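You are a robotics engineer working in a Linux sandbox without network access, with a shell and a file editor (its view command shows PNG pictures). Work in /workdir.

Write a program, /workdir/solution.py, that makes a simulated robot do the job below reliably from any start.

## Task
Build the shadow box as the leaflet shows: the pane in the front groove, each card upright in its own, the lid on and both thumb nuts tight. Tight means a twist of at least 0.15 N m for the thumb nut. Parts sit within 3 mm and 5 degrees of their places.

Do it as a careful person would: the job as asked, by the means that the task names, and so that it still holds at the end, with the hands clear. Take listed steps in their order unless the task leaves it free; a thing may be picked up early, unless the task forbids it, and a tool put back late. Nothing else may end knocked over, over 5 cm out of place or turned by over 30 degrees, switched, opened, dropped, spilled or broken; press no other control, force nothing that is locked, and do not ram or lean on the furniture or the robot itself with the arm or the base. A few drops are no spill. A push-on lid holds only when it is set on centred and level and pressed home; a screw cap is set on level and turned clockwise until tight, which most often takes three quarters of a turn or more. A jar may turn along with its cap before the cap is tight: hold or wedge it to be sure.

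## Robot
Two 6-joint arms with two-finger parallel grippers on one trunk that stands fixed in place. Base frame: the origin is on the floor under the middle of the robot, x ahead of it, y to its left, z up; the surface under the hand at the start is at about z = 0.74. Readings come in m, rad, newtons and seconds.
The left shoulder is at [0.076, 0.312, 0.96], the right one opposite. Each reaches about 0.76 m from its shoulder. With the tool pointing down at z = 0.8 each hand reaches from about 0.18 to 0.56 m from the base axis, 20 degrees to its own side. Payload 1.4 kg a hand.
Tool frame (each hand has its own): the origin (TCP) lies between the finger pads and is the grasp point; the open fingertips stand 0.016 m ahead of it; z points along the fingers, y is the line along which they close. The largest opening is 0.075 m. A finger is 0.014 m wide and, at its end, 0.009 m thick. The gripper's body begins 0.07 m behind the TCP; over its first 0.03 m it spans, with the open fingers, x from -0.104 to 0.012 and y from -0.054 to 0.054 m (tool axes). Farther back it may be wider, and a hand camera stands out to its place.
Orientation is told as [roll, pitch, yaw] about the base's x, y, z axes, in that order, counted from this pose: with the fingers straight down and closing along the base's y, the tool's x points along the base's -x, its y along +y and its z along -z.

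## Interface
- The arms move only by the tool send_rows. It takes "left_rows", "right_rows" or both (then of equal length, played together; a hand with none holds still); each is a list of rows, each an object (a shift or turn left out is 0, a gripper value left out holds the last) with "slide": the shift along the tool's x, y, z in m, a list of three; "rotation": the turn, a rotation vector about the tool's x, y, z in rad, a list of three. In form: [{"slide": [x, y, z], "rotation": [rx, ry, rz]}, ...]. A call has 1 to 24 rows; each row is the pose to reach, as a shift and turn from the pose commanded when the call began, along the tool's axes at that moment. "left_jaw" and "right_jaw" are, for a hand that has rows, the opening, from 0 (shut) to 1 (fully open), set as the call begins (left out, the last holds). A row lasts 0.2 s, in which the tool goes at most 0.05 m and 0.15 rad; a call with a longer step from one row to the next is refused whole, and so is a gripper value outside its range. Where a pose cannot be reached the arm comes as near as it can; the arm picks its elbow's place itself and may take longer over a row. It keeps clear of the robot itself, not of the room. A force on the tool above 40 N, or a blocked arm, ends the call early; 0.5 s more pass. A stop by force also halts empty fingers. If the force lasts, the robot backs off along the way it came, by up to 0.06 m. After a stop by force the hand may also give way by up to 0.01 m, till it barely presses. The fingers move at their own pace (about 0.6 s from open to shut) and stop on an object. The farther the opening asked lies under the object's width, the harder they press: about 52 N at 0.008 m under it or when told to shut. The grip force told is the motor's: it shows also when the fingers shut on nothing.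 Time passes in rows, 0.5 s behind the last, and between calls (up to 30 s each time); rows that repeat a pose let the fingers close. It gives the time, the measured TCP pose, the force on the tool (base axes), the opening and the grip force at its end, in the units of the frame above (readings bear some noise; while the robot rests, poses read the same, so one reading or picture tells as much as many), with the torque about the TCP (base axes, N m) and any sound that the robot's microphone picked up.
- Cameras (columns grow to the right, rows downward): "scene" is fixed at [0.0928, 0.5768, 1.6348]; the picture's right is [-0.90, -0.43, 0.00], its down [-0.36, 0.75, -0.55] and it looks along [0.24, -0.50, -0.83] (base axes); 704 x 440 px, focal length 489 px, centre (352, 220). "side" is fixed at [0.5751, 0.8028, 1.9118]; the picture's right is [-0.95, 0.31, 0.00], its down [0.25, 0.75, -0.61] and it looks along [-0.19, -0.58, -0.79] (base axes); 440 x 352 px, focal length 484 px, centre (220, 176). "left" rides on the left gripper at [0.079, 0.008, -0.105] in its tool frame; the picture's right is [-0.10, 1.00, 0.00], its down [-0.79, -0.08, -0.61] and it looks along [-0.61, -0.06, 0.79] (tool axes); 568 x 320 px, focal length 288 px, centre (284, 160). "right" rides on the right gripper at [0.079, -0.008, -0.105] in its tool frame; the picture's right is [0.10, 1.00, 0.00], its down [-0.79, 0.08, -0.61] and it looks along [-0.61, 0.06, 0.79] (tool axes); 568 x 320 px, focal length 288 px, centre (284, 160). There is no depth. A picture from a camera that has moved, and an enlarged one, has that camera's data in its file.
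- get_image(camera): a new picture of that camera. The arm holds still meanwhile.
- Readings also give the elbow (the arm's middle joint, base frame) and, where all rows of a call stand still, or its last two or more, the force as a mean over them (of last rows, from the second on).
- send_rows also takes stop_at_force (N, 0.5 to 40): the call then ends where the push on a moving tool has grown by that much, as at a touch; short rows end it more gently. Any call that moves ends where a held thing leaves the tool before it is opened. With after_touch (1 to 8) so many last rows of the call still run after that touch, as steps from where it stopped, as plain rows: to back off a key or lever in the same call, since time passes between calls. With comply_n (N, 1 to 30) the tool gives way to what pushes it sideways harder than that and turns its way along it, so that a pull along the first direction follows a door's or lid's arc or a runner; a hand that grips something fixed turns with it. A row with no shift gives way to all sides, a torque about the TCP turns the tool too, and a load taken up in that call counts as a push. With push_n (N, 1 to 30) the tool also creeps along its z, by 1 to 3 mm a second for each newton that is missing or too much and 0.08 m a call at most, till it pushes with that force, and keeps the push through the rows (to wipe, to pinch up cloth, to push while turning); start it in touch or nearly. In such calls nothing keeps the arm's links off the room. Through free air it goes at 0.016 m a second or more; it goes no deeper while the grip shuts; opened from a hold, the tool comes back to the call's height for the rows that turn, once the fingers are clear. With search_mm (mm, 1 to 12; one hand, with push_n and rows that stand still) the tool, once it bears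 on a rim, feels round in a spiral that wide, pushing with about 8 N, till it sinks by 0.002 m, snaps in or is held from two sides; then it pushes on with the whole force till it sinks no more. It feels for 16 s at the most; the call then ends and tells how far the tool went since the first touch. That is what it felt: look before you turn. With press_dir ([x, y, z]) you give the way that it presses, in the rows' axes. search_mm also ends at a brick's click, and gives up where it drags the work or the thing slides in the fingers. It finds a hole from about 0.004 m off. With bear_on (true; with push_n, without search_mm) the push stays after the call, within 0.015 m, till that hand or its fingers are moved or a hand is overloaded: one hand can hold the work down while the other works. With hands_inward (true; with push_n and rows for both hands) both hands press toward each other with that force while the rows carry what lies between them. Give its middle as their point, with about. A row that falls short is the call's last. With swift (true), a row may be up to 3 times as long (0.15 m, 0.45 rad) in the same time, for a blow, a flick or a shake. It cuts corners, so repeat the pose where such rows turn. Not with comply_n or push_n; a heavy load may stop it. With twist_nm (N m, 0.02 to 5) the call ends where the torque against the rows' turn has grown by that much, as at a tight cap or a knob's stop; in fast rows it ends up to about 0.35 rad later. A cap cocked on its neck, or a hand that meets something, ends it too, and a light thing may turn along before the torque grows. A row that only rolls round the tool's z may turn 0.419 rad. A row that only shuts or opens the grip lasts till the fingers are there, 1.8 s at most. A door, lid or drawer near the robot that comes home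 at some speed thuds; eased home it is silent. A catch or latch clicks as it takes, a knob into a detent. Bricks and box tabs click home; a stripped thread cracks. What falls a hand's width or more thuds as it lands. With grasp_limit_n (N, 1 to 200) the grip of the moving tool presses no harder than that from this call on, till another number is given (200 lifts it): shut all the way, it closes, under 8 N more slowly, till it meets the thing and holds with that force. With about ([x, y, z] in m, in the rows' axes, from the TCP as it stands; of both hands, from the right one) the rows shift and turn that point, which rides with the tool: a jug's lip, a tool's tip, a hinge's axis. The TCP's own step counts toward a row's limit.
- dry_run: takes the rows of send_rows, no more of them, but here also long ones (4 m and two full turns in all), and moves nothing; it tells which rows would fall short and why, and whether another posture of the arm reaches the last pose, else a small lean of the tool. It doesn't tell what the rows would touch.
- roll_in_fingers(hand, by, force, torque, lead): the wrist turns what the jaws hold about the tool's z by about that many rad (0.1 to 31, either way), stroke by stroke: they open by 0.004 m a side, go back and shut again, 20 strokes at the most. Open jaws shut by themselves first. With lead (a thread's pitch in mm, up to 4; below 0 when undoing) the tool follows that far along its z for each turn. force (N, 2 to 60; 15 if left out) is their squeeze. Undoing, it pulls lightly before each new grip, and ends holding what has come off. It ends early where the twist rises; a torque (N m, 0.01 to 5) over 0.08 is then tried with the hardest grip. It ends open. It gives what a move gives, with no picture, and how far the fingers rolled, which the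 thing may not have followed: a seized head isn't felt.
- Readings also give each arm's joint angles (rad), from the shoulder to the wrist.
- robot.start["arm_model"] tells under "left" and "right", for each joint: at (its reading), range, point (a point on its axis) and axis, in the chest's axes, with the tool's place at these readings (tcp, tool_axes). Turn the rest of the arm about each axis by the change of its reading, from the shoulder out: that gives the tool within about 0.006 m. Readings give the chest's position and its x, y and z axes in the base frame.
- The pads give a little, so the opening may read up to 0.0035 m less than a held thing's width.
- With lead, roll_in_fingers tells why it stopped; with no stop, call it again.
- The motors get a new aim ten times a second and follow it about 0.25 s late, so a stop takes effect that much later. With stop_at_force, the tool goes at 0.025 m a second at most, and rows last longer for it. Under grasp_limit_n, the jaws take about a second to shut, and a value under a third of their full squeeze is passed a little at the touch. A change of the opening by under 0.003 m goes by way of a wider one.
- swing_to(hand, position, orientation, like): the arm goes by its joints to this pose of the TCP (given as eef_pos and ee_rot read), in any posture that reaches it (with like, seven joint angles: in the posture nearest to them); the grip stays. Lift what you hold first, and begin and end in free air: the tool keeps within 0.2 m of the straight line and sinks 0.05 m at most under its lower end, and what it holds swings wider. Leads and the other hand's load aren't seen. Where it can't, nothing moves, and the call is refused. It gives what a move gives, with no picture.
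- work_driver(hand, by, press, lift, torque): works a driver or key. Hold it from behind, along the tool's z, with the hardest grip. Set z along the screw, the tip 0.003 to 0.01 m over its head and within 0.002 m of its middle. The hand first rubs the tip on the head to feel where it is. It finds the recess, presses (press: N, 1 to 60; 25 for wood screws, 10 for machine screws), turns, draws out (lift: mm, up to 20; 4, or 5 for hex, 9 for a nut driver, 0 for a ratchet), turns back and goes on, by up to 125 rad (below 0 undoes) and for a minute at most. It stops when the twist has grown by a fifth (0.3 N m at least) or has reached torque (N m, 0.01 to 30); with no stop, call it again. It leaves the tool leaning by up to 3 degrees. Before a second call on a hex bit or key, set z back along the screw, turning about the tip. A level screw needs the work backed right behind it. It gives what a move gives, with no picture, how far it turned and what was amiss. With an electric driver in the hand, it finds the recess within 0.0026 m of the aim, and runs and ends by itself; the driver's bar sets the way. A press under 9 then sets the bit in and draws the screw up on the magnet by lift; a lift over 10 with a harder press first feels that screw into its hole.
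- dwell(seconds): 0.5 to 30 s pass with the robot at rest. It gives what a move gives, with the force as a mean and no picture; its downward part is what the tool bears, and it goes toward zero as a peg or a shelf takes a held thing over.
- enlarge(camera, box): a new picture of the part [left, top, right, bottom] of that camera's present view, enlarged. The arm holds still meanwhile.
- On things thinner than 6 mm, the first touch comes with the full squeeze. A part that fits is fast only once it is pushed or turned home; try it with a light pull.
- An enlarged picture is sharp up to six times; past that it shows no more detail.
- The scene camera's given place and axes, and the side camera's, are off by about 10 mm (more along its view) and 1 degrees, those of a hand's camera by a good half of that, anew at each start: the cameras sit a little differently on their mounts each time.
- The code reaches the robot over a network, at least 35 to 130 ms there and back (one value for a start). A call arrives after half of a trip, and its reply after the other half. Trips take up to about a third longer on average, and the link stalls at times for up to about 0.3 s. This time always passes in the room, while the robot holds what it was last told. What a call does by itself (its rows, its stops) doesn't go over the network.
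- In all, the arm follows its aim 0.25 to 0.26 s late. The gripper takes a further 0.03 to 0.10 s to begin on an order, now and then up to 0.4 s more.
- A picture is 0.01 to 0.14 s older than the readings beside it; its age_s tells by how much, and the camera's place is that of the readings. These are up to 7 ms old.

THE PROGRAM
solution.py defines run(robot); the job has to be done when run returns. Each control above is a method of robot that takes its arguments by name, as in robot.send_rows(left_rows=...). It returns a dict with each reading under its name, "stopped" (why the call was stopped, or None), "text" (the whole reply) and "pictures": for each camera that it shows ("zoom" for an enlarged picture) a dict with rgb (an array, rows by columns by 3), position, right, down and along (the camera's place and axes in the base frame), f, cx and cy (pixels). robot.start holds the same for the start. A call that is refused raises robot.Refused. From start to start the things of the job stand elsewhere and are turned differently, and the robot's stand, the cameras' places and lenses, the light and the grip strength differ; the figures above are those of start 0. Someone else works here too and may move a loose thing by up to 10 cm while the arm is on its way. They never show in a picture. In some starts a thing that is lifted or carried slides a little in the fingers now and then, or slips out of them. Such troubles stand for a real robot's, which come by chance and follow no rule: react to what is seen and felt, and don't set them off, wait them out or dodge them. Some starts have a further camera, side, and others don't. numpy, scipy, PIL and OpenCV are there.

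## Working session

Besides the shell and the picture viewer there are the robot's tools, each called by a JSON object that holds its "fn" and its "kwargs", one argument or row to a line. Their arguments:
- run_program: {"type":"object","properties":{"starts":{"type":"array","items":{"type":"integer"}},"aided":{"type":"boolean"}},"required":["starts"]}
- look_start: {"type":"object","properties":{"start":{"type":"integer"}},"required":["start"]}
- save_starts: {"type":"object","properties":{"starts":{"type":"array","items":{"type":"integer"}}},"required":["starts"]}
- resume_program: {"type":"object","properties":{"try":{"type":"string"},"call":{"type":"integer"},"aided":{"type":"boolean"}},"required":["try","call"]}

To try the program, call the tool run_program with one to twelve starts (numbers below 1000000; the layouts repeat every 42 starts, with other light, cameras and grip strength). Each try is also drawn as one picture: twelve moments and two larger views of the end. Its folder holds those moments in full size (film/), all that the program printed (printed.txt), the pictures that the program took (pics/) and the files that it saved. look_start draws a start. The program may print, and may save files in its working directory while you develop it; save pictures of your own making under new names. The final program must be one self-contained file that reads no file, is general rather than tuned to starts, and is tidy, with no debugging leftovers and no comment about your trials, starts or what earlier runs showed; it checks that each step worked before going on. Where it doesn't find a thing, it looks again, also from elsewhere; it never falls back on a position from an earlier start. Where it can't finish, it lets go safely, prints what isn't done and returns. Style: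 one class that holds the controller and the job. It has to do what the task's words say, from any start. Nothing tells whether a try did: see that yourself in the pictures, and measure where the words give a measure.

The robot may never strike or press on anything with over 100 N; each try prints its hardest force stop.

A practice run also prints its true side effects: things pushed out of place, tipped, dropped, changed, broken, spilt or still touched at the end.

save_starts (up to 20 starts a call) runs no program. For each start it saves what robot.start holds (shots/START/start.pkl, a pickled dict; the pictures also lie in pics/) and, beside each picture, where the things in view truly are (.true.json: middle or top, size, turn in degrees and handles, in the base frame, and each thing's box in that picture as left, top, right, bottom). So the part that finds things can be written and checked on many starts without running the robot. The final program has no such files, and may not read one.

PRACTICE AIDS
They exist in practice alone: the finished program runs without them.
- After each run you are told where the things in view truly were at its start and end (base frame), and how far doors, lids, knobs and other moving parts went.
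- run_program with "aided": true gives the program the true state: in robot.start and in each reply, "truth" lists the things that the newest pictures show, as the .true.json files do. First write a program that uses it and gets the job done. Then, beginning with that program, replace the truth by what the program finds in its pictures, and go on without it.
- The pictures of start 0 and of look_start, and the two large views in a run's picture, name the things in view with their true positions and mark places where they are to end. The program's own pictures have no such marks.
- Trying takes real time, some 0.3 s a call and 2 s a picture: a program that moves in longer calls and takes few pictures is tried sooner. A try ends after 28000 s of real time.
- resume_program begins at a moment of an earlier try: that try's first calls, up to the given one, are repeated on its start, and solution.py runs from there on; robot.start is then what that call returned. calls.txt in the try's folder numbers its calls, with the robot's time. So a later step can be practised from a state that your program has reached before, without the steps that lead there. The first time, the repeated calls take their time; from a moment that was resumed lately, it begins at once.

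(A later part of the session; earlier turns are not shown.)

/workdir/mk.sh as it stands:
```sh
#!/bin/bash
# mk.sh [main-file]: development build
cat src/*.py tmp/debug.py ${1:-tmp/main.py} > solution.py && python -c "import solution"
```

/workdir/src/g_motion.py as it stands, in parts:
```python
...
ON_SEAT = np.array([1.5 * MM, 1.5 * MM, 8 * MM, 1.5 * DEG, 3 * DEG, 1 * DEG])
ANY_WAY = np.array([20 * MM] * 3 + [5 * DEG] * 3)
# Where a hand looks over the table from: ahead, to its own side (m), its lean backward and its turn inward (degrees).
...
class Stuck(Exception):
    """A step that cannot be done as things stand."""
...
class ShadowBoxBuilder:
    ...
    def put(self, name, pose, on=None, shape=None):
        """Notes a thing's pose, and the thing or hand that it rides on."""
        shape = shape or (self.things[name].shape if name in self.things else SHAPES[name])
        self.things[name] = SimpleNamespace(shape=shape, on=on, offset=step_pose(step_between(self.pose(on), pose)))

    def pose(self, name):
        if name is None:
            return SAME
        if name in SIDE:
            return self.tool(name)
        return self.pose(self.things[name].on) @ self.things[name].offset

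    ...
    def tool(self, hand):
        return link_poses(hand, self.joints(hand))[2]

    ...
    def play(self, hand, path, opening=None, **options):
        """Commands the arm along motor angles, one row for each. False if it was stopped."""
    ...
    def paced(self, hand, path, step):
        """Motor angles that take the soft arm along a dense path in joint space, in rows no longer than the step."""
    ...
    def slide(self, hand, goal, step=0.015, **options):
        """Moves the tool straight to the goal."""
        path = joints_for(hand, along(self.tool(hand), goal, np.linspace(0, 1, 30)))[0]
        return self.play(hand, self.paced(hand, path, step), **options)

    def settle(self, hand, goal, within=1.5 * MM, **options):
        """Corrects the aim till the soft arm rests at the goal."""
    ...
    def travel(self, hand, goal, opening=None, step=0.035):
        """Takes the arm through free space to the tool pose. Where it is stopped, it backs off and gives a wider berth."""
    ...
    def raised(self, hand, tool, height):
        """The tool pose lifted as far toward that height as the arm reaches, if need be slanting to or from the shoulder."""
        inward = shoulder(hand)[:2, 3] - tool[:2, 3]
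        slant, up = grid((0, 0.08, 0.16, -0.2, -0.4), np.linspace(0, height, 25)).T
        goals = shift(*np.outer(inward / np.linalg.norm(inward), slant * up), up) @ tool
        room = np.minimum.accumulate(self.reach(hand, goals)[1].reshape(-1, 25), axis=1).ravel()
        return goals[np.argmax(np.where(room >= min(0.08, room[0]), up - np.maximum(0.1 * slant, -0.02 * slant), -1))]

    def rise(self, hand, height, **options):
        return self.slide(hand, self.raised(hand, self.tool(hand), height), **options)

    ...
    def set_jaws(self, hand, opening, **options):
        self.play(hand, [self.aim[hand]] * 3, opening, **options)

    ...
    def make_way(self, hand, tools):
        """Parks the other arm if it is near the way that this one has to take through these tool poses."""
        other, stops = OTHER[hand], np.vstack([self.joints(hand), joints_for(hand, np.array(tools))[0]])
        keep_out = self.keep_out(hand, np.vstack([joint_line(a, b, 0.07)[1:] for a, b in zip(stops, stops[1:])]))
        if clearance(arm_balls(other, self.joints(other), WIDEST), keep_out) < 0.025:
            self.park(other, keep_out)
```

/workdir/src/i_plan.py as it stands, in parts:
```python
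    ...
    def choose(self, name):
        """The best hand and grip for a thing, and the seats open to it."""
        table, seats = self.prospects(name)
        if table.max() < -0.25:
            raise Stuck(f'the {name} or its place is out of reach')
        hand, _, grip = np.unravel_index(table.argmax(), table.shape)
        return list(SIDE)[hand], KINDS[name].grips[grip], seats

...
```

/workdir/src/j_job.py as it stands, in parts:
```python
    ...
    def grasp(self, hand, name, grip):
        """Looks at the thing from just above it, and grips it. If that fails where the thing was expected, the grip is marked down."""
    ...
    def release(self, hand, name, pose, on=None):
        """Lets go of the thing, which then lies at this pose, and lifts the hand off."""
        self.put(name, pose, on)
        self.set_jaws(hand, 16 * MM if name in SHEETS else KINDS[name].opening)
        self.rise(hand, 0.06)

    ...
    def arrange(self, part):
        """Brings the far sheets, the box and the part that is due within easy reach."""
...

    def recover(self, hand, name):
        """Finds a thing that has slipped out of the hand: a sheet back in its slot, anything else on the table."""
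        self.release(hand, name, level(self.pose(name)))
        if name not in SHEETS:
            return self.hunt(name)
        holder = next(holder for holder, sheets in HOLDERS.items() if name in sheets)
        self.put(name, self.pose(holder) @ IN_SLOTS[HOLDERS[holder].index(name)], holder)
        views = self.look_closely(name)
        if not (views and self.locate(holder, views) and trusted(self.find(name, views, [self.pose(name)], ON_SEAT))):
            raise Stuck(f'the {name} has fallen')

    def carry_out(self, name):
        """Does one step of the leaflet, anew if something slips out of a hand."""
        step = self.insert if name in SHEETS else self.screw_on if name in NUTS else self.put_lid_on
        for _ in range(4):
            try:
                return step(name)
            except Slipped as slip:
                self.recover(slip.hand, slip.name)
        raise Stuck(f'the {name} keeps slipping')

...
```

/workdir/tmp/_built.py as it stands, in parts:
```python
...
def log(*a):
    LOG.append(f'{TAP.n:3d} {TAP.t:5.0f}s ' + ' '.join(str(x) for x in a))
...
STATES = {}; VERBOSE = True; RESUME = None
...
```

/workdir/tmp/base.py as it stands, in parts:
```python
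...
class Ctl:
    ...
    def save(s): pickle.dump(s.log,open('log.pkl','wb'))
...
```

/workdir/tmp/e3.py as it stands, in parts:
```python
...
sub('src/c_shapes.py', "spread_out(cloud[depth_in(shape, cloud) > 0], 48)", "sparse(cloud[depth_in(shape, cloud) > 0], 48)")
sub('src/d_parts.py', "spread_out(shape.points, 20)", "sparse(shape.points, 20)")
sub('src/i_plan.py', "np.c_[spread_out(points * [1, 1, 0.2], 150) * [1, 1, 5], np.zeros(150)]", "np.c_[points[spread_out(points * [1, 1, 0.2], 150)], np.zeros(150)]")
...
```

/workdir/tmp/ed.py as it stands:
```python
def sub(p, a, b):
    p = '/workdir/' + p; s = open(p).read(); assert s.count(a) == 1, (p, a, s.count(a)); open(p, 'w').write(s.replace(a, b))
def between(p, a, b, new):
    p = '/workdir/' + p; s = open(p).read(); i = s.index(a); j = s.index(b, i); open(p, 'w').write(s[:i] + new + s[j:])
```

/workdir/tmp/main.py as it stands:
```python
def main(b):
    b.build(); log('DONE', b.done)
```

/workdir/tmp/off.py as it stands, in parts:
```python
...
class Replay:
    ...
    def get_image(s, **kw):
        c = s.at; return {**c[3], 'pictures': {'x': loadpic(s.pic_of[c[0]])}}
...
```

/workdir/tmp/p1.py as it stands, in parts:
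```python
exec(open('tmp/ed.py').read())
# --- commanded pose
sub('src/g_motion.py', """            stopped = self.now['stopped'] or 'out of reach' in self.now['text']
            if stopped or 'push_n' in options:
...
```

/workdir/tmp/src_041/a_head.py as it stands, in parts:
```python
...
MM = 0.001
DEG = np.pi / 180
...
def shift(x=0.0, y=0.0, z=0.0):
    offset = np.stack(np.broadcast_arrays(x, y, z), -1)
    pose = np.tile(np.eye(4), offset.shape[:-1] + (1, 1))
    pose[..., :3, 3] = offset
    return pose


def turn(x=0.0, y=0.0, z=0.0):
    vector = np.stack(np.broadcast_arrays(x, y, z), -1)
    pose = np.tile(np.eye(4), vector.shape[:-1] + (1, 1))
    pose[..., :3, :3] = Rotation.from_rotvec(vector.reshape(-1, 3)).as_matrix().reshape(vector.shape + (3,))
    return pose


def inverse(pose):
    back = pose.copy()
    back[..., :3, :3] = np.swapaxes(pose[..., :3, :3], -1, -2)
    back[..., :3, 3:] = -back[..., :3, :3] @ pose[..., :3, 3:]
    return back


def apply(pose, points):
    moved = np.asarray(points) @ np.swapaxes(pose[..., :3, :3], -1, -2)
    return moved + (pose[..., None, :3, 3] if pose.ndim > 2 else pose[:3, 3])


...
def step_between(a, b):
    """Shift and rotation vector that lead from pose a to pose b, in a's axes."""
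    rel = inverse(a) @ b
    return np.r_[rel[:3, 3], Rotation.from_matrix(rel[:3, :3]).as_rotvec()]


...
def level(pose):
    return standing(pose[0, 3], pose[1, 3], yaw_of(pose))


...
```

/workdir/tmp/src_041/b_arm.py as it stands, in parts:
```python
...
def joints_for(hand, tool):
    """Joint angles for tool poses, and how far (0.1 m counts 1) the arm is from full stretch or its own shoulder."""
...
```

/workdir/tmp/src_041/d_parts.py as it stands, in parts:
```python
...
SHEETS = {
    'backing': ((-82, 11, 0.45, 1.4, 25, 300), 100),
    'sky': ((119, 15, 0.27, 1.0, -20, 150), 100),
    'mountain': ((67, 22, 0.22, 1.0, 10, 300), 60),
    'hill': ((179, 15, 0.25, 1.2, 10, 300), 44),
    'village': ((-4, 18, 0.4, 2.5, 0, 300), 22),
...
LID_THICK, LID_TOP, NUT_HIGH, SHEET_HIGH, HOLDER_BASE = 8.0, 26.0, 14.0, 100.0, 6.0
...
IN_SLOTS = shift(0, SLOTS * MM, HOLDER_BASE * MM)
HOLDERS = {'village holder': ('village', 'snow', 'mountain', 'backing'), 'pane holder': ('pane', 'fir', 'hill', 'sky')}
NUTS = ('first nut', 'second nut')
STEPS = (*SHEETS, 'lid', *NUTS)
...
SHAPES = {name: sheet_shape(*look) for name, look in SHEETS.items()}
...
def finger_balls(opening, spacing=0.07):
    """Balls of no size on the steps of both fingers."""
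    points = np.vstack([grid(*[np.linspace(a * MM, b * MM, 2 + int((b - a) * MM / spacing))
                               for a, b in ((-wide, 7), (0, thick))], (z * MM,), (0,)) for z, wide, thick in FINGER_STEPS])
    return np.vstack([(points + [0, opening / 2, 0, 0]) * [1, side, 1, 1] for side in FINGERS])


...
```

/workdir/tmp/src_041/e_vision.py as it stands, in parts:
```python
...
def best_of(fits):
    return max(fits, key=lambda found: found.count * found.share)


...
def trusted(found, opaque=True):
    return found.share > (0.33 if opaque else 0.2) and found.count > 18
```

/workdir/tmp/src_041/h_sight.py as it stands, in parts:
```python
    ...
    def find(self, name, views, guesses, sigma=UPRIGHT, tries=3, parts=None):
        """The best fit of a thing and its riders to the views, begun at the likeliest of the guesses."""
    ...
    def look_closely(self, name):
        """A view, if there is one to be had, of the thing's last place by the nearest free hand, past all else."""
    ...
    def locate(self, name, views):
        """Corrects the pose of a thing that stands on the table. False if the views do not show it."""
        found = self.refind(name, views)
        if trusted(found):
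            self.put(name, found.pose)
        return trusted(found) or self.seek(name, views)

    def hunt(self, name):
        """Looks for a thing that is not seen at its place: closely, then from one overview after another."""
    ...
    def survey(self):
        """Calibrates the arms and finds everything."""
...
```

{"fn": "run_program", "kwargs": {
  "starts": [378,380,382,385,387,390,393,396],
  "aided": true
}}

```text
start 378: the program ran to its end; ended at 179 s after 98 calls; force stops 0; side effects: none; picture: runs/042_start378/film.png
truly, at the start (base frame, m): box frame middle [0.474, 0.015, 0.808], turned 128.0 degrees; front pane middle [0.363, -0.226, 0.796], turned -91.0 degrees; snow card middle [0.453, 0.22, 0.796], turned -87.0 degrees; fir card middle [0.411, -0.227, 0.796], turned -91.0 degrees; village card middle [0.405, 0.217, 0.796], turned -87.0 degrees; hill card middle [0.459, -0.228, 0.796], turned -91.0 degrees; mountain card middle [0.501, 0.223, 0.796], turned -87.0 degrees; sky card middle [0.507, -0.229, 0.796], turned -91.0 degrees; backing card middle [0.549, 0.225, 0.796], turned -87.0 degrees; frame lid middle [0.288, 0.184, 0.753], turned -95.0 degrees; thumb nut middle [0.337, -0.088, 0.747], turned 95.0 degrees; thumb nut middle [0.305, -0.281, 0.747], turned -4.0 degrees; ribbon reel middle [0.335, 0.555, 0.749], turned -80.0 degrees; card holder middle [0.435, -0.228, 0.754], turned -91.0 degrees; red mailer right inner wall middle [0.343, 0.685, 0.741], turned to -0.0 degrees (shut 90.0, open 0.0); red mailer right wall top middle [0.343, 0.715, 0.741], turned to -0.0 degrees (shut 90.0, open 0.0)
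truly, at the end (base frame, m): box frame middle [0.431, 0.028, 0.808], turned 90.0 degrees; front pane middle [0.364, -0.226, 0.796], turned -91.0 degrees; snow card middle [0.453, 0.22, 0.796], turned -87.0 degrees; fir card middle [0.412, -0.227, 0.796], turned -91.0 degrees; village card middle [0.405, 0.217, 0.796], turned -87.0 degrees; hill card middle [0.46, -0.228, 0.796], turned -91.0 degrees; mountain card middle [0.501, 0.223, 0.796], turned -87.0 degrees; sky card middle [0.566, -0.228, 0.745], turned -91.0 degrees; backing card middle [0.389, 0.029, 0.808], turned -90.0 degrees; frame lid middle [0.288, 0.184, 0.753], turned -95.0 degrees; thumb nut middle [0.337, -0.088, 0.747], turned 95.0 degrees; thumb nut middle [0.305, -0.281, 0.747], turned -4.0 degrees; card holder middle [0.477, 0.221, 0.754], turned -87.0 degrees; shadow box leaflet middle [0.703, 0.027, 0.873], turned -85.0 degrees; card holder middle [0.436, -0.227, 0.754], turned -91.0 degrees
truly, parts that move: red mailer right inner wall turns from 90 (shut) to 0 (open) degrees: -0 at the start, -0 to -0 on the way, -0 at the end; red mailer right wall top turns from 90 (shut) to 0 (open) degrees: -0 at the start, -0 to -0 on the way, -0 at the end
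on.py", line 1947, in main
    b.arrange(name)
    ~~~~~~~~~^^^^^^
  File "solution.py", line 1442, in arrange
    plan = planner(name)
  File "solution.py", line 1368, in plan_holder
    if self.family(name)[1:] and self.holder_merits(name, self.pose(name)[None])[0] < (0.03 if self.done else EASY):
                                 ~~~~~~~~~~~~~~~~~~^^^^^^^^^^^^^^^^^^^^^^^^^^^^^
  File "solution.py", line 1315, in holder_merits
    sheet = [sheet for sheet in HOLDERS[name] if self.things[sheet].on == name][-1]
                                                 ~~~~~~~~~~~^^^^^^^
KeyError: 'sky'

start 380: the program ran to its end; ended at 164 s after 90 calls; force stops 0; side effects: none; picture: runs/042_start380/film.png
truly, at the start (base frame, m): box frame middle [0.364, -0.155, 0.808], turned 22.0 degrees; front pane middle [0.457, -0.336, 0.796], turned -81.0 degrees; snow card middle [0.504, 0.058, 0.796], turned -79.0 degrees; fir card middle [0.505, -0.328, 0.796], turned -81.0 degrees; village card middle [0.457, 0.049, 0.796], turned -79.0 degrees; hill card middle [0.552, -0.321, 0.796], turned -81.0 degrees; mountain card middle [0.552, 0.067, 0.796], turned -79.0 degrees; sky card middle [0.6, -0.314, 0.796], turned -81.0 degrees; backing card middle [0.599, 0.075, 0.796], turned -79.0 degrees; frame lid middle [0.34, 0.058, 0.753], turned -100.0 degrees; thumb nut middle [0.336, -0.347, 0.747], turned 162.0 degrees; thumb nut middle [0.358, -0.438, 0.747], turned 98.0 degrees; ribbon reel middle [0.385, 0.405, 0.749], turned -80.0 degrees; red mailer right inner wall middle [0.393, 0.535, 0.741], turned to -0.0 degrees (shut 90.0, open 0.0); red mailer right wall top middle [0.393, 0.565, 0.741], turned to -0.0 degrees (shut 90.0, open 0.0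); red mailer right front ear middle [0.315, 0.604, 0.741], turned to -0.0 degrees (shut 90.0, open 0.0)
truly, at the end (base frame, m): box frame middle [0.369, -0.166, 0.808], turned 90.0 degrees; front pane middle [0.448, -0.345, 0.796], turned -71.0 degrees; snow card middle [0.504, 0.058, 0.796], turned -79.0 degrees; fir card middle [0.493, -0.329, 0.796], turned -71.0 degrees; village card middle [0.457, 0.049, 0.796], turned -79.0 degrees; hill card middle [0.54, -0.315, 0.796], turned -72.0 degrees; mountain card middle [0.552, 0.067, 0.796], turned -79.0 degrees; sky card middle [0.586, -0.301, 0.796], turned -72.0 degrees; backing card middle [0.654, 0.087, 0.755], turned -79.0 degrees; frame lid middle [0.34, 0.058, 0.753], turned -100.0 degrees; thumb nut middle [0.336, -0.347, 0.747], turned 162.0 degrees; thumb nut middle [0.358, -0.438, 0.747], turned 98.0 degrees; card holder middle [0.517, -0.322, 0.754], turned -71.0 degrees; card holder middle [0.528, 0.062, 0.754], turned -79.0 degrees; shadow box leaflet middle [0.754, -0.195, 0.873], turned -89.0 degrees
truly, parts that move: red mailer right inner wall turns from 90 (shut) to 0 (open) degrees: -0 at the start, -0 to -0 on the way, -0 at the end; red mailer right wall top turns from 90 (shut) to 0 (open) degrees: -0 at the start, -0 to -0 on the way, -0 at the end; red mailer right front ear turns from 90 (shut) to 0 (open) degrees: -0 at the start, -0 to -0 on the way, -0 at the end
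y", line 1947, in main
    b.arrange(name)
    ~~~~~~~~~^^^^^^
  File "solution.py", line 1442, in arrange
    plan = planner(name)
  File "solution.py", line 1368, in plan_holder
    if self.family(name)[1:] and self.holder_merits(name, self.pose(name)[None])[0] < (0.03 if self.done else EASY):
                                 ~~~~~~~~~~~~~~~~~~^^^^^^^^^^^^^^^^^^^^^^^^^^^^^
  File "solution.py", line 1315, in holder_merits
    sheet = [sheet for sheet in HOLDERS[name] if self.things[sheet].on == name][-1]
                                                 ~~~~~~~~~~~^^^^^^^
KeyError: 'backing'

start 382: the program ran to its end; ended at 158 s after 89 calls; force stops 0; side effects: none; picture: runs/042_start382/film.png
truly, at the start (base frame, m): box frame middle [0.442, -0.026, 0.808], turned 91.0 degrees; front pane middle [0.47, -0.284, 0.796], turned -78.0 degrees; snow card middle [0.547, 0.203, 0.796], turned -97.0 degrees; fir card middle [0.517, -0.275, 0.796], turned -78.0 degrees; village card middle [0.5, 0.209, 0.796], turned -97.0 degrees; hill card middle [0.564, -0.265, 0.796], turned -78.0 degrees; mountain card middle [0.595, 0.197, 0.796], turned -97.0 degrees; sky card middle [0.611, -0.255, 0.796], turned -78.0 degrees; backing card middle [0.643, 0.191, 0.796], turned -97.0 degrees; frame lid middle [0.359, 0.229, 0.753], turned -97.0 degrees; thumb nut middle [0.283, -0.085, 0.747], turned 65.0 degrees; thumb nut middle [0.291, -0.163, 0.747], turned 71.0 degrees; ribbon reel middle [0.385, 0.555, 0.749], turned -80.0 degrees; red mailer right inner wall middle [0.393, 0.685, 0.741], turned to -0.0 degrees (shut 90.0, open 0.0); red mailer right wall top middle [0.393, 0.715, 0.741], turned to -0.0 degrees (shut 90.0, open 0.0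); red mailer right front ear middle [0.315, 0.755, 0.741], turned to -0.0 degrees (shut 90.0, open 0.0)
truly, at the end (base frame, m): box frame middle [0.442, -0.026, 0.808], turned 91.0 degrees; front pane middle [0.442, -0.298, 0.796], turned -64.0 degrees; snow card middle [0.51, 0.204, 0.796], turned -73.0 degrees; fir card middle [0.485, -0.277, 0.796], turned -64.0 degrees; village card middle [0.465, 0.189, 0.796], turned -72.0 degrees; hill card middle [0.528, -0.256, 0.796], turned -64.0 degrees; mountain card middle [0.556, 0.218, 0.796], turned -73.0 degrees; sky card middle [0.572, -0.235, 0.796], turned -64.0 degrees; backing card middle [0.645, 0.252, 0.758], turned -81.0 degrees; frame lid middle [0.359, 0.229, 0.753], turned -97.0 degrees; thumb nut middle [0.283, -0.085, 0.747], turned 65.0 degrees; thumb nut middle [0.291, -0.163, 0.747], turned 71.0 degrees; card holder middle [0.507, -0.266, 0.754], turned -64.0 degrees; shadow box leaflet middle [0.793, 0.02, 0.873], turned -93.0 degrees
truly, parts that move: red mailer right inner wall turns from 90 (shut) to 0 (open) degrees: -0 at the start, -0 to -0 on the way, -0 at the end; red mailer right wall top turns from 90 (shut) to 0 (open) degrees: -0 at the start, -0 to -0 on the way, -0 at the end; red mailer right front ear turns from 90 (shut) to 0 (open) degrees: -0 at the start, -0 to -0 on the way, -0 at the end
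y", line 1947, in main
    b.arrange(name)
    ~~~~~~~~~^^^^^^
  File "solution.py", line 1442, in arrange
    plan = planner(name)
  File "solution.py", line 1368, in plan_holder
    if self.family(name)[1:] and self.holder_merits(name, self.pose(name)[None])[0] < (0.03 if self.done else EASY):
                                 ~~~~~~~~~~~~~~~~~~^^^^^^^^^^^^^^^^^^^^^^^^^^^^^
  File "solution.py", line 1315, in holder_merits
    sheet = [sheet for sheet in HOLDERS[name] if self.things[sheet].on == name][-1]
                                                 ~~~~~~~~~~~^^^^^^^
KeyError: 'backing'

start 385: the program ran to its end; ended at 165 s after 86 calls; force stops 0; side effects: none; picture: runs/042_start385/film.png
truly, at the start (base frame, m): box frame middle [0.414, -0.076, 0.808], turned 107.0 degrees; front pane middle [0.434, -0.308, 0.796], turned -96.0 degrees; snow card middle [0.496, 0.207, 0.796], turned -64.0 degrees; fir card middle [0.482, -0.313, 0.796], turned -96.0 degrees; village card middle [0.452, 0.187, 0.796], turned -64.0 degrees; hill card middle [0.529, -0.318, 0.796], turned -96.0 degrees; mountain card middle [0.539, 0.228, 0.796], turned -64.0 degrees; sky card middle [0.577, -0.323, 0.796], turned -96.0 degrees; backing card middle [0.582, 0.249, 0.796], turned -64.0 degrees; frame lid middle [0.337, 0.138, 0.753], turned -90.0 degrees; thumb nut middle [0.3, -0.231, 0.747], turned 54.0 degrees; thumb nut middle [0.367, -0.268, 0.747], turned 70.0 degrees; ribbon reel middle [0.385, 0.505, 0.749], turned -80.0 degrees; red mailer right inner wall middle [0.393, 0.635, 0.741], turned to -0.0 degrees (shut 90.0, open 0.0); red mailer right wall top middle [0.393, 0.665, 0.741], turned to -0.0 degrees (shut 90.0, open 0.0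); red mailer right front ear middle [0.315, 0.705, 0.741], turned to -0.0 degrees (shut 90.0, open 0.0)
truly, at the end (base frame, m): box frame middle [0.372, -0.076, 0.808], turned 89.0 degrees; front pane middle [0.424, -0.291, 0.796], turned -110.0 degrees; snow card middle [0.496, 0.207, 0.796], turned -64.0 degrees; fir card middle [0.469, -0.306, 0.796], turned -110.0 degrees; village card middle [0.452, 0.187, 0.796], turned -64.0 degrees; hill card middle [0.514, -0.322, 0.796], turned -111.0 degrees; mountain card middle [0.539, 0.228, 0.796], turned -64.0 degrees; sky card middle [0.56, -0.339, 0.796], turned -110.0 degrees; backing card middle [0.634, 0.275, 0.745], turned -64.0 degrees; frame lid middle [0.337, 0.138, 0.753], turned -90.0 degrees; thumb nut middle [0.3, -0.231, 0.747], turned 54.0 degrees; thumb nut middle [0.367, -0.268, 0.747], turned 70.0 degrees; card holder middle [0.492, -0.314, 0.754], turned -111.0 degrees; shadow box leaflet middle [0.777, -0.149, 0.873], turned -94.0 degrees; card holder middle [0.517, 0.218, 0.754], turned -64.0 degrees
truly, parts that move: red mailer right inner wall turns from 90 (shut) to 0 (open) degrees: -0 at the start, -0 to -0 on the way, -0 at the end; red mailer right wall top turns from 90 (shut) to 0 (open) degrees: -0 at the start, -0 to -0 on the way, -0 at the end; red mailer right front ear turns from 90 (shut) to 0 (open) degrees: -0 at the start, -0 to -0 on the way, -0 at the end
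y", line 1947, in main
    b.arrange(name)
    ~~~~~~~~~^^^^^^
  File "solution.py", line 1442, in arrange
    plan = planner(name)
  File "solution.py", line 1368, in plan_holder
    if self.family(name)[1:] and self.holder_merits(name, self.pose(name)[None])[0] < (0.03 if self.done else EASY):
                                 ~~~~~~~~~~~~~~~~~~^^^^^^^^^^^^^^^^^^^^^^^^^^^^^
  File "solution.py", line 1315, in holder_merits
    sheet = [sheet for sheet in HOLDERS[name] if self.things[sheet].on == name][-1]
                                                 ~~~~~~~~~~~^^^^^^^
KeyError: 'backing'

start 387: the program ran to its end; ended at 146 s after 72 calls; force stops 0; side effects: none; picture: runs/042_start387/film.png
truly, at the start (base frame, m): box frame middle [0.363, -0.102, 0.808], turned 6.0 degrees; front pane middle [0.436, -0.293, 0.796], turned -113.0 degrees; snow card middle [0.502, 0.087, 0.796], turned -62.0 degrees; fir card middle [0.48, -0.312, 0.796], turned -113.0 degrees; village card middle [0.459, 0.064, 0.796], turned -62.0 degrees; hill card middle [0.525, -0.33, 0.796], turned -113.0 degrees; mountain card middle [0.544, 0.109, 0.796], turned -62.0 degrees; sky card middle [0.569, -0.349, 0.796], turned -113.0 degrees; backing card middle [0.586, 0.132, 0.796], turned -62.0 degrees; frame lid middle [0.339, 0.139, 0.753], turned 91.0 degrees; thumb nut middle [0.344, -0.25, 0.747], turned 107.0 degrees; thumb nut middle [0.289, -0.243, 0.747], turned -73.0 degrees; ribbon reel middle [0.385, 0.505, 0.749], turned -80.0 degrees; red mailer right inner wall middle [0.393, 0.635, 0.741], turned to -0.0 degrees (shut 90.0, open 0.0); red mailer right wall top middle [0.393, 0.665, 0.741], turned to -0.0 degrees (shut 90.0, open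 0.0); card holder middle [0.502, -0.321, 0.754], turned -113.0 degrees
truly, at the end (base frame, m): box frame middle [0.363, -0.064, 0.808], turned -74.0 degrees; front pane middle [0.436, -0.293, 0.796], turned -113.0 degrees; snow card middle [0.501, 0.086, 0.796], turned -62.0 degrees; fir card middle [0.48, -0.312, 0.796], turned -113.0 degrees; village card middle [0.459, 0.063, 0.796], turned -62.0 degrees; hill card middle [0.525, -0.33, 0.796], turned -113.0 degrees; mountain card middle [0.543, 0.109, 0.796], turned -62.0 degrees; sky card middle [0.569, -0.349, 0.796], turned -113.0 degrees; backing card middle [0.623, 0.16, 0.758], turned -70.0 degrees; frame lid middle [0.339, 0.139, 0.753], turned 91.0 degrees; thumb nut middle [0.344, -0.25, 0.747], turned 107.0 degrees; thumb nut middle [0.289, -0.243, 0.747], turned -73.0 degrees; card holder middle [0.522, 0.097, 0.754], turned -62.0 degrees; card holder middle [0.502, -0.321, 0.754], turned -113.0 degrees
truly, parts that move: red mailer right inner wall turns from 90 (shut) to 0 (open) degrees: -0 at the start, -0 to -0 on the way, -0 at the end; red mailer right wall top turns from 90 (shut) to 0 (open) degrees: -0 at the start, -0 to -0 on the way, -0 at the end
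y", line 1947, in main
    b.arrange(name)
    ~~~~~~~~~^^^^^^
  File "solution.py", line 1442, in arrange
    plan = planner(name)
  File "solution.py", line 1368, in plan_holder
    if self.family(name)[1:] and self.holder_merits(name, self.pose(name)[None])[0] < (0.03 if self.done else EASY):
                                 ~~~~~~~~~~~~~~~~~~^^^^^^^^^^^^^^^^^^^^^^^^^^^^^
  File "solution.py", line 1315, in holder_merits
    sheet = [sheet for sheet in HOLDERS[name] if self.things[sheet].on == name][-1]
                                                 ~~~~~~~~~~~^^^^^^^
KeyError: 'backing'

start 390: the program ran to its end; ended at 188 s after 100 calls; force stops 0; side effects: none; picture: runs/042_start390/film.png
truly, at the start (base frame, m): box frame middle [0.318, -0.064, 0.808], turned -8.0 degrees; front pane middle [0.317, -0.261, 0.796], turned -92.0 degrees; snow card middle [0.406, 0.118, 0.796], turned -115.0 degrees; fir card middle [0.365, -0.262, 0.796], turned -92.0 degrees; village card middle [0.362, 0.138, 0.796], turned -115.0 degrees; hill card middle [0.413, -0.264, 0.796], turned -92.0 degrees; mountain card middle [0.449, 0.098, 0.796], turned -115.0 degrees; sky card middle [0.461, -0.265, 0.796], turned -92.0 degrees; backing card middle [0.493, 0.078, 0.796], turned -115.0 degrees; frame lid middle [0.239, 0.22, 0.753], turned -91.0 degrees; thumb nut middle [0.183, -0.187, 0.747], turned 84.0 degrees; thumb nut middle [0.255, -0.252, 0.747], turned 119.0 degrees; ribbon reel middle [0.285, 0.555, 0.749], turned -80.0 degrees; card holder middle [0.389, -0.263, 0.754], turned -92.0 degrees; red mailer right inner wall middle [0.293, 0.685, 0.741], turned to -0.0 degrees (shut 90.0, open 0.0); card holder middle [0.428,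 0.108, 0.754], turned -115.0 degrees
truly, at the end (base frame, m): box frame middle [0.333, -0.068, 0.808], turned -31.0 degrees; front pane middle [0.317, -0.261, 0.796], turned -92.0 degrees; snow card middle [0.406, 0.118, 0.796], turned -115.0 degrees; fir card middle [0.365, -0.262, 0.796], turned -92.0 degrees; village card middle [0.362, 0.138, 0.796], turned -115.0 degrees; hill card middle [0.413, -0.264, 0.796], turned -92.0 degrees; mountain card middle [0.449, 0.098, 0.796], turned -115.0 degrees; sky card middle [0.523, -0.267, 0.745], turned -91.0 degrees; backing card middle [0.352, -0.031, 0.871], turned -31.0 degrees; frame lid middle [0.239, 0.22, 0.753], turned -91.0 degrees; thumb nut middle [0.183, -0.187, 0.747], turned 84.0 degrees; thumb nut middle [0.255, -0.252, 0.747], turned 119.0 degrees; card holder middle [0.389, -0.263, 0.754], turned -92.0 degrees
truly, parts that move: red mailer right inner wall turns from 90 (shut) to 0 (open) degrees: -0 at the start, -0 to -0 on the way, -0 at the end
on.py", line 1947, in main
    b.arrange(name)
    ~~~~~~~~~^^^^^^
  File "solution.py", line 1442, in arrange
    plan = planner(name)
  File "solution.py", line 1368, in plan_holder
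    if self.family(name)[1:] and self.holder_merits(name, self.pose(name)[None])[0] < (0.03 if self.done else EASY):
                                 ~~~~~~~~~~~~~~~~~~^^^^^^^^^^^^^^^^^^^^^^^^^^^^^
  File "solution.py", line 1315, in holder_merits
    sheet = [sheet for sheet in HOLDERS[name] if self.things[sheet].on == name][-1]
                                                 ~~~~~~~~~~~^^^^^^^
KeyError: 'sky'

start 393: the program ran to its end; ended at 142 s after 71 calls; force stops 0; side effects: none; picture: runs/042_start393/film.png
truly, at the start (base frame, m): box frame middle [0.441, -0.037, 0.808], turned -5.0 degrees; front pane middle [0.484, -0.225, 0.796], turned -118.0 degrees; snow card middle [0.49, 0.177, 0.796], turned -83.0 degrees; fir card middle [0.526, -0.247, 0.796], turned -118.0 degrees; village card middle [0.442, 0.171, 0.796], turned -83.0 degrees; hill card middle [0.569, -0.27, 0.796], turned -118.0 degrees; mountain card middle [0.538, 0.183, 0.796], turned -83.0 degrees; sky card middle [0.611, -0.292, 0.796], turned -118.0 degrees; backing card middle [0.585, 0.189, 0.796], turned -83.0 degrees; frame lid middle [0.338, 0.205, 0.753], turned -93.0 degrees; thumb nut middle [0.292, -0.17, 0.747], turned 74.0 degrees; thumb nut middle [0.37, -0.315, 0.747], turned -38.0 degrees; ribbon reel middle [0.385, 0.505, 0.749], turned -80.0 degrees; red mailer right inner wall middle [0.393, 0.635, 0.741], turned to -0.0 degrees (shut 90.0, open 0.0); red mailer right wall top middle [0.393, 0.665, 0.741], turned to -0.0 degrees (shut 90.0, open 0.0); red mailer right front ear middle [0.315, 0.704, 0.741], turned to -0.0 degrees (shut 90.0, open 0.0)
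truly, at the end (base frame, m): box frame middle [0.346, -0.067, 0.808], turned -17.0 degrees; front pane middle [0.484, -0.225, 0.796], turned -118.0 degrees; snow card middle [0.49, 0.177, 0.796], turned -83.0 degrees; fir card middle [0.526, -0.247, 0.796], turned -118.0 degrees; village card middle [0.442, 0.171, 0.796], turned -83.0 degrees; hill card middle [0.569, -0.27, 0.796], turned -118.0 degrees; mountain card middle [0.536, 0.183, 0.796], turned -83.0 degrees; sky card middle [0.611, -0.292, 0.796], turned -118.0 degrees; backing card middle [0.56, 0.186, 0.809], turned -83.0 degrees; frame lid middle [0.338, 0.205, 0.753], turned -93.0 degrees; thumb nut middle [0.292, -0.17, 0.747], turned 74.0 degrees; thumb nut middle [0.37, -0.315, 0.747], turned -38.0 degrees; card holder middle [0.514, 0.18, 0.754], turned -83.0 degrees; card holder middle [0.548, -0.259, 0.754], turned -118.0 degrees
truly, parts that move: red mailer right inner wall turns from 90 (shut) to 0 (open) degrees: -0 at the start, -0 to -0 on the way, -0 at the end; red mailer right wall top turns from 90 (shut) to 0 (open) degrees: -0 at the start, -0 to -0 on the way, -0 at the end; red mailer right front ear turns from 90 (shut) to 0 (open) degrees: -0 at the start, -0 to -0 on the way, -0 at the end
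y", line 1947, in main
    b.arrange(name)
    ~~~~~~~~~^^^^^^
  File "solution.py", line 1442, in arrange
    plan = planner(name)
  File "solution.py", line 1368, in plan_holder
    if self.family(name)[1:] and self.holder_merits(name, self.pose(name)[None])[0] < (0.03 if self.done else EASY):
                                 ~~~~~~~~~~~~~~~~~~^^^^^^^^^^^^^^^^^^^^^^^^^^^^^
  File "solution.py", line 1315, in holder_merits
    sheet = [sheet for sheet in HOLDERS[name] if self.things[sheet].on == name][-1]
                                                 ~~~~~~~~~~~^^^^^^^
KeyError: 'backing'

start 396: the program ran to its end; ended at 145 s after 71 calls; force stops 0; side effects: none; picture: runs/042_start396/film.png
truly, at the start (base frame, m): box frame middle [0.301, -0.09, 0.808], turned 14.0 degrees; front pane middle [0.353, -0.279, 0.796], turned -108.0 degrees; snow card middle [0.405, 0.102, 0.796], turned -93.0 degrees; fir card middle [0.399, -0.294, 0.796], turned -108.0 degrees; village card middle [0.357, 0.105, 0.796], turned -93.0 degrees; hill card middle [0.444, -0.309, 0.796], turned -108.0 degrees; mountain card middle [0.453, 0.099, 0.796], turned -93.0 degrees; sky card middle [0.49, -0.324, 0.796], turned -108.0 degrees; backing card middle [0.501, 0.097, 0.796], turned -93.0 degrees; frame lid middle [0.262, 0.153, 0.753], turned -88.0 degrees; thumb nut middle [0.238, -0.235, 0.747], turned 116.0 degrees; thumb nut middle [0.226, -0.334, 0.747], turned 101.0 degrees; ribbon reel middle [0.285, 0.505, 0.749], turned -80.0 degrees; card holder middle [0.421, -0.302, 0.754], turned -108.0 degrees; red mailer right inner wall middle [0.293, 0.635, 0.741], turned to -0.0 degrees (shut 90.0, open 0.0); red mailer right wall top middle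 [0.293, 0.665, 0.741], turned to -0.0 degrees (shut 90.0, open 0.0)
truly, at the end (base frame, m): box frame middle [0.335, -0.067, 0.808], turned -30.0 degrees; front pane middle [0.353, -0.279, 0.796], turned -108.0 degrees; snow card middle [0.405, 0.102, 0.796], turned -93.0 degrees; fir card middle [0.399, -0.294, 0.796], turned -108.0 degrees; village card middle [0.357, 0.105, 0.796], turned -93.0 degrees; hill card middle [0.444, -0.309, 0.796], turned -108.0 degrees; mountain card middle [0.451, 0.099, 0.796], turned -93.0 degrees; sky card middle [0.49, -0.324, 0.796], turned -108.0 degrees; backing card middle [0.475, 0.094, 0.809], turned -93.0 degrees; frame lid middle [0.262, 0.153, 0.753], turned -88.0 degrees; thumb nut middle [0.238, -0.235, 0.747], turned 116.0 degrees; thumb nut middle [0.226, -0.334, 0.747], turned 101.0 degrees; card holder middle [0.429, 0.101, 0.754], turned -93.0 degrees; card holder middle [0.421, -0.302, 0.754], turned -108.0 degrees; shadow box leaflet middle [0.699, 0.005, 0.873], turned -87.0 degrees
truly, parts that move: red mailer right inner wall turns from 90 (shut) to 0 (open) degrees: -0 at the start, -0 to -0 on the way, -0 at the end; red mailer right wall top turns from 90 (shut) to 0 (open) degrees: -0 at the start, -0 to -0 on the way, -0 at the end
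y", line 1947, in main
    b.arrange(name)
    ~~~~~~~~~^^^^^^
  File "solution.py", line 1442, in arrange
    plan = planner(name)
  File "solution.py", line 1368, in plan_holder
    if self.family(name)[1:] and self.holder_merits(name, self.pose(name)[None])[0] < (0.03 if self.done else EASY):
                                 ~~~~~~~~~~~~~~~~~~^^^^^^^^^^^^^^^^^^^^^^^^^^^^^
  File "solution.py", line 1315, in holder_merits
    sheet = [sheet for sheet in HOLDERS[name] if self.things[sheet].on == name][-1]
                                                 ~~~~~~~~~~~^^^^^^^
KeyError: 'backing'
```

```bash
cd /workdir && grep -h "DROP" runs/042_start*/log.txt; ls src; grep -n "draw_back" src/*.py
```

```text
 75   141s DROP backing h 62 [-9 -1 71] yaw 1 tilt 0 [0.768, 0.868]
 98   179s DROP sky h 68 [-14 58 -2] yaw 1 tilt 94 [0.74, 0.75]
 90   164s DROP backing h 83 [2 59 14] yaw 0 tilt 106 [0.74, 0.771]
 89   158s DROP backing h 98 [-0 49 16] yaw -8 tilt 106 [0.74, 0.776]
 86   165s DROP backing h 76 [21 68 4] yaw -1 tilt 94 [0.74, 0.75]
 72   146s DROP backing h 46 [-16 47 15] yaw -7 tilt 106 [0.74, 0.777]
 73   143s DROP backing h 56 [-1 10 52] yaw -1 tilt 0 [0.746, 0.846]
100   188s DROP sky h 94 [9 63 -0] yaw -1 tilt 94 [0.74, 0.749]
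 71   142s DROP backing h 54 [14 -30 66] yaw -1 tilt 32 [0.766, 0.853]
 71   145s DROP backing h 73 [-0 -27 63] yaw 1 tilt 32 [0.766, 0.853]
a_head.py
b_arm.py
c_shapes.py
d_parts.py
d_zgrips.py
e_vision.py
f_space.py
g_motion.py
h_sight.py
i_plan.py
j_job.py
src/j_job.py:357:    def draw_back(self, seat, stud):
src/j_job.py:379:            self.draw_back(seat, stud)
```

```bash
cd /workdir && python - <<'E'
exec(open('tmp/ed.py').read())
between('src/j_job.py','    def recover(self, hand, name):','    def carry_out(self, name):','''    def swing_upright(self, name, leaning):
        """Takes the top of a leaning sheet between the open fingers and guides it over its slot, into which it drops."""
        hand, grip, _ = self.choose(name)
        slot = self.pose(name)
        lean = step_between(slot, leaning)[3] * np.linspace(1, 0, 20)
        tops = apply(shift(*leaning[:3, 3]) @ shift(*-slot[:3, 3]) @ slot @ turn(x=lean), [[0, 0, SHEET_HIGH * MM]])[:, 0]
        tips = apply(slot @ grip, finger_balls(0)[:, :3])[:, 2].min()
        tools = shift(*(tops - [*slot[:2, 3], tips + 6 * MM]).T) @ slot @ grip
        self.make_way(hand, tools[:1])
        if (self.travel(hand, self.raised(hand, tools[0], 0.035), 14 * MM)
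                and self.settle(hand, tools[0], stop_at_force=12)
                and self.play(hand, self.paced(hand, joints_for(hand, tools)[0], 0.005), stop_at_force=12)):
            self.settle(hand, tools[-1])
            self.set_jaws(hand, 6 * MM)
        self.release(hand, name, slot, self.things[name].on)

    def recover_sheet(self, name):
        """Finds a sheet that has fallen back on its holder, and stands it up in its slot if it leans on the next one."""
        holder = next(holder for holder, sheets in HOLDERS.items() if name in sheets)
        slot = IN_SLOTS[HOLDERS[holder].index(name)]
        for _ in range(4):
            self.put(name, self.pose(holder) @ slot)
            views = self.look_closely(name)
            if not (views and self.locate(holder, views)):
                break
            self.put(name, self.pose(holder) @ slot, holder)
            shifts = self.pose(name) @ shift(np.arange(-24, 25, 8) * MM)
            fits = [self.find(name, views, shifts @ rest, IN_HOLDER) for rest in SHEET_RESTS]
            found = best_of(fits)
            if not trusted(found, SHAPES[name].opaque):
                break
            if found is fits[0]:
                return self.put(name, found.pose, holder)
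            self.swing_upright(name, found.pose)
        raise Stuck(f'the {name} has fallen')

    def recover(self, hand, name):
        """Finds a thing that has slipped out of the hand: a sheet on its holder, anything else on the table."""
        self.release(hand, name, level(self.pose(name)))
        if name in SHEETS:
            self.recover_sheet(name)
        else:
            self.hunt(name)

''')
sub('src/g_motion.py','ANY_WAY =','IN_HOLDER = np.array([8 * MM, 1.5 * MM, 1.5 * MM, 2 * DEG, 1 * DEG, 1.5 * DEG])\nANY_WAY =')
sub('src/d_parts.py',"HOLDERS = {","SHEET_RESTS = shift(z=np.array([0, 21, 21]) * MM) @ turn(x=np.array([0, 32, -32]) * DEG)\nHOLDERS = {")
E
cat tmp/ed.py; cat > tmp/m_lean.py <<'E'
def lean_drop(b, name, rng):
    holder = next(k for k, s in HOLDERS.items() if name in s); i = HOLDERS[holder].index(name)
    side = [d for d in (-1, 1) if 0 <= i + d < 4 and b.things[HOLDERS[holder][i + d]].on == holder]
    if not side: return
    b.arrange(name)
    hand, grip, seats = b.choose(name)
    if not b.grasp(hand, name, grip): return
    slot = b.pose(holder) @ IN_SLOTS[i]; t0 = b.tool(hand)
    up = shift(z=0.0215) @ t0
    b.slide(hand, up, 0.006); b.settle(hand, up, MM)
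    foot = slot @ shift(z=0.021)
    b.slide(hand, foot @ turn(x=-side[0] * 12 * DEG) @ inverse(foot) @ b.tool(hand), 0.006)
    b.put(name, b.pose(name)); b.set_jaws(hand, 0.016); b.rise(hand, 0.06)
    TAP.get_image(camera='scene'); log('DROP', [t for t in TAP.truth if name in t['name']])
    b.save('dropped'); STATES[TAP.n]['args'] = hand, name
    b.recover(hand, name)
    TAP.get_image(camera='scene'); log('RECOVERED', [t for t in TAP.truth if name in t['name']])
def main(b):
    b.survey()
    rng = np.random.default_rng(0)
    for name in STEPS[:6]:
        try:
            lean_drop(b, name, rng); b.carry_out(name); b.done.append(name)
        except Stuck as e:
            log('STUCK', e); break
E
cat > tmp/m_r.py <<'E'
RESUME = ('042_start393', 68)
def main(b):
    b.recover('left', 'backing')
    TAP.get_image(camera='scene'); log('RECOVERED', [t for t in TAP.truth if 'backing' in t['name']])
E
grep -n "dropped" -A6 runs/042_start393/log.txt runs/042_start396/log.txt | cut -c1-160; grep GRASP runs/042_start39[36]/log.txt
```

```text
def sub(p, a, b):
    p = '/workdir/' + p; s = open(p).read(); assert s.count(a) == 1, (p, a, s.count(a)); open(p, 'w').write(s.replace(a, b))
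def between(p, a, b, new):
    p = '/workdir/' + p; s = open(p).read(); i = s.index(a); j = s.index(b, i); open(p, 'w').write(s[:i] + new + s[j:])
runs/042_start393/log.txt:48: 67   136s ==  dropped real 280s cpu 66s
runs/042_start393/log.txt-49- 69   138s     slide l [0.0 0.0 0.0] left [-1.7 1.8 -3.1][-0.5 -0.1 0.3] F [2.7 -0.8 1.2] w 27.9
runs/042_start393/log.txt-50- 70   142s     travel l [0.311 0.304 1.295] left [-2.3 0.4 -4.3] room 0.14 free 100 w 74.9
runs/042_start393/log.txt-51- 71   142s DROP backing h 54 [14 -30 66] yaw -1 tilt 32 [0.766, 0.853]
runs/042_start393/log.txt-52- 71   142s Traceback (most recent call last):
runs/042_start393/log.txt-53-  File "solution.py", line 1937, in run
runs/042_start393/log.txt-54-    main(b)
--
runs/042_start396/log.txt:48: 67   139s ==  dropped real 297s cpu 70s
runs/042_start396/log.txt-49- 69   141s     slide l [0.0 0.0 13.3] left [-1.1 -0.0 0.0][0.1 0.0 0.1] F [-4.0 2.0 -1.7] w 27.9
runs/042_start396/log.txt-50- 70   145s     travel l [0.303 0.233 1.298] left [0.6 -0.2 -0.3] room 0.14 free 98 w 74.5
runs/042_start396/log.txt-51- 71   145s DROP backing h 73 [-0 -27 63] yaw 1 tilt 32 [0.766, 0.853]
runs/042_start396/log.txt-52- 71   145s Traceback (most recent call last):
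runs/042_start396/log.txt-53-  File "solution.py", line 1937, in run
runs/042_start396/log.txt-54-    main(b)
runs/042_start393/log.txt: 45    63s GRASP box right [-77 0 110] tilt -0
runs/042_start393/log.txt: 60   123s GRASP backing left [-11 0 98] tilt -42
runs/042_start396/log.txt: 45    64s GRASP box right [-77 0 110] tilt -0
runs/042_start396/log.txt: 60   126s GRASP backing left [-5 0 101] tilt -20
```

```bash
cd /workdir && ./mk.sh tmp/m_r.py && sed -n 66,70p runs/042_start393/calls.txt | cut -c1-120
```

```text
66 134.4 s send_rows
67 135.8 s send_rows
68 137.3 s send_rows
69 138.1 s send_rows
70 142.3 s send_rows
```

{"fn": "resume_program", "kwargs": {
  "try": "042_start393",
  "call": 68,
  "aided": true
}}

```text
start 393: the program ran to its end; ended at 207 s after 45 calls; force stops 0; side effects: none; picture: runs/043_start393/film.png
truly, at the start (base frame, m): box frame middle [0.441, -0.037, 0.808], turned -5.0 degrees; front pane middle [0.484, -0.225, 0.796], turned -118.0 degrees; snow card middle [0.49, 0.177, 0.796], turned -83.0 degrees; fir card middle [0.526, -0.247, 0.796], turned -118.0 degrees; village card middle [0.442, 0.171, 0.796], turned -83.0 degrees; hill card middle [0.569, -0.27, 0.796], turned -118.0 degrees; mountain card middle [0.538, 0.183, 0.796], turned -83.0 degrees; sky card middle [0.611, -0.292, 0.796], turned -118.0 degrees; backing card middle [0.585, 0.189, 0.796], turned -83.0 degrees; frame lid middle [0.338, 0.205, 0.753], turned -93.0 degrees; thumb nut middle [0.292, -0.17, 0.747], turned 74.0 degrees; thumb nut middle [0.37, -0.315, 0.747], turned -38.0 degrees; ribbon reel middle [0.385, 0.505, 0.749], turned -80.0 degrees; red mailer right inner wall middle [0.393, 0.635, 0.741], turned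 to -0.0 degrees (shut 90.0, open 0.0); red mailer right wall top middle [0.393, 0.665, 0.741], turned to -0.0 degrees (shut 90.0, open 0.0); red mailer right front ear middle [0.315, 0.704, 0.741], turned to -0.0 degrees (shut 90.0, open 0.0)
truly, at the end (base frame, m): box frame middle [0.345, -0.067, 0.808], turned -17.0 degrees; front pane middle [0.484, -0.225, 0.796], turned -118.0 degrees; snow card middle [0.49, 0.177, 0.796], turned -83.0 degrees; fir card middle [0.526, -0.247, 0.796], turned -118.0 degrees; village card middle [0.442, 0.171, 0.796], turned -83.0 degrees; hill card middle [0.569, -0.27, 0.796], turned -118.0 degrees; mountain card middle [0.536, 0.183, 0.796], turned -83.0 degrees; sky card middle [0.611, -0.292, 0.796], turned -118.0 degrees; backing card middle [0.585, 0.187, 0.796], turned -83.0 degrees; frame lid middle [0.338, 0.205, 0.753], turned -93.0 degrees; thumb nut middle [0.292, -0.17, 0.747], turned 74.0 degrees; thumb nut middle [0.37, -0.315, 0.747], turned -38.0 degrees; card holder middle [0.514, 0.18, 0.754], turned -83.0 degrees; ribbon reel middle [0.385, 0.505, 0.749], turned -80.0 degrees; card holder middle [0.548, -0.259, 0.754], turned -118.0 degrees; shadow box leaflet middle [0.767, -0.107, 0.873], turned -91.0 degrees
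truly, parts that move: red mailer right inner wall turns from 90 (shut) to 0 (open) degrees: -0 at the start, -0 to -0 on the way, -0 at the end; red mailer right wall top turns from 90 (shut) to 0 (open) degrees: -0 at the start, -0 to -0 on the way, -0 at the end; red mailer right front ear turns from 90 (shut) to 0 (open) degrees: -0 at the start, -0 to -0 on the way, -0 at the end
```

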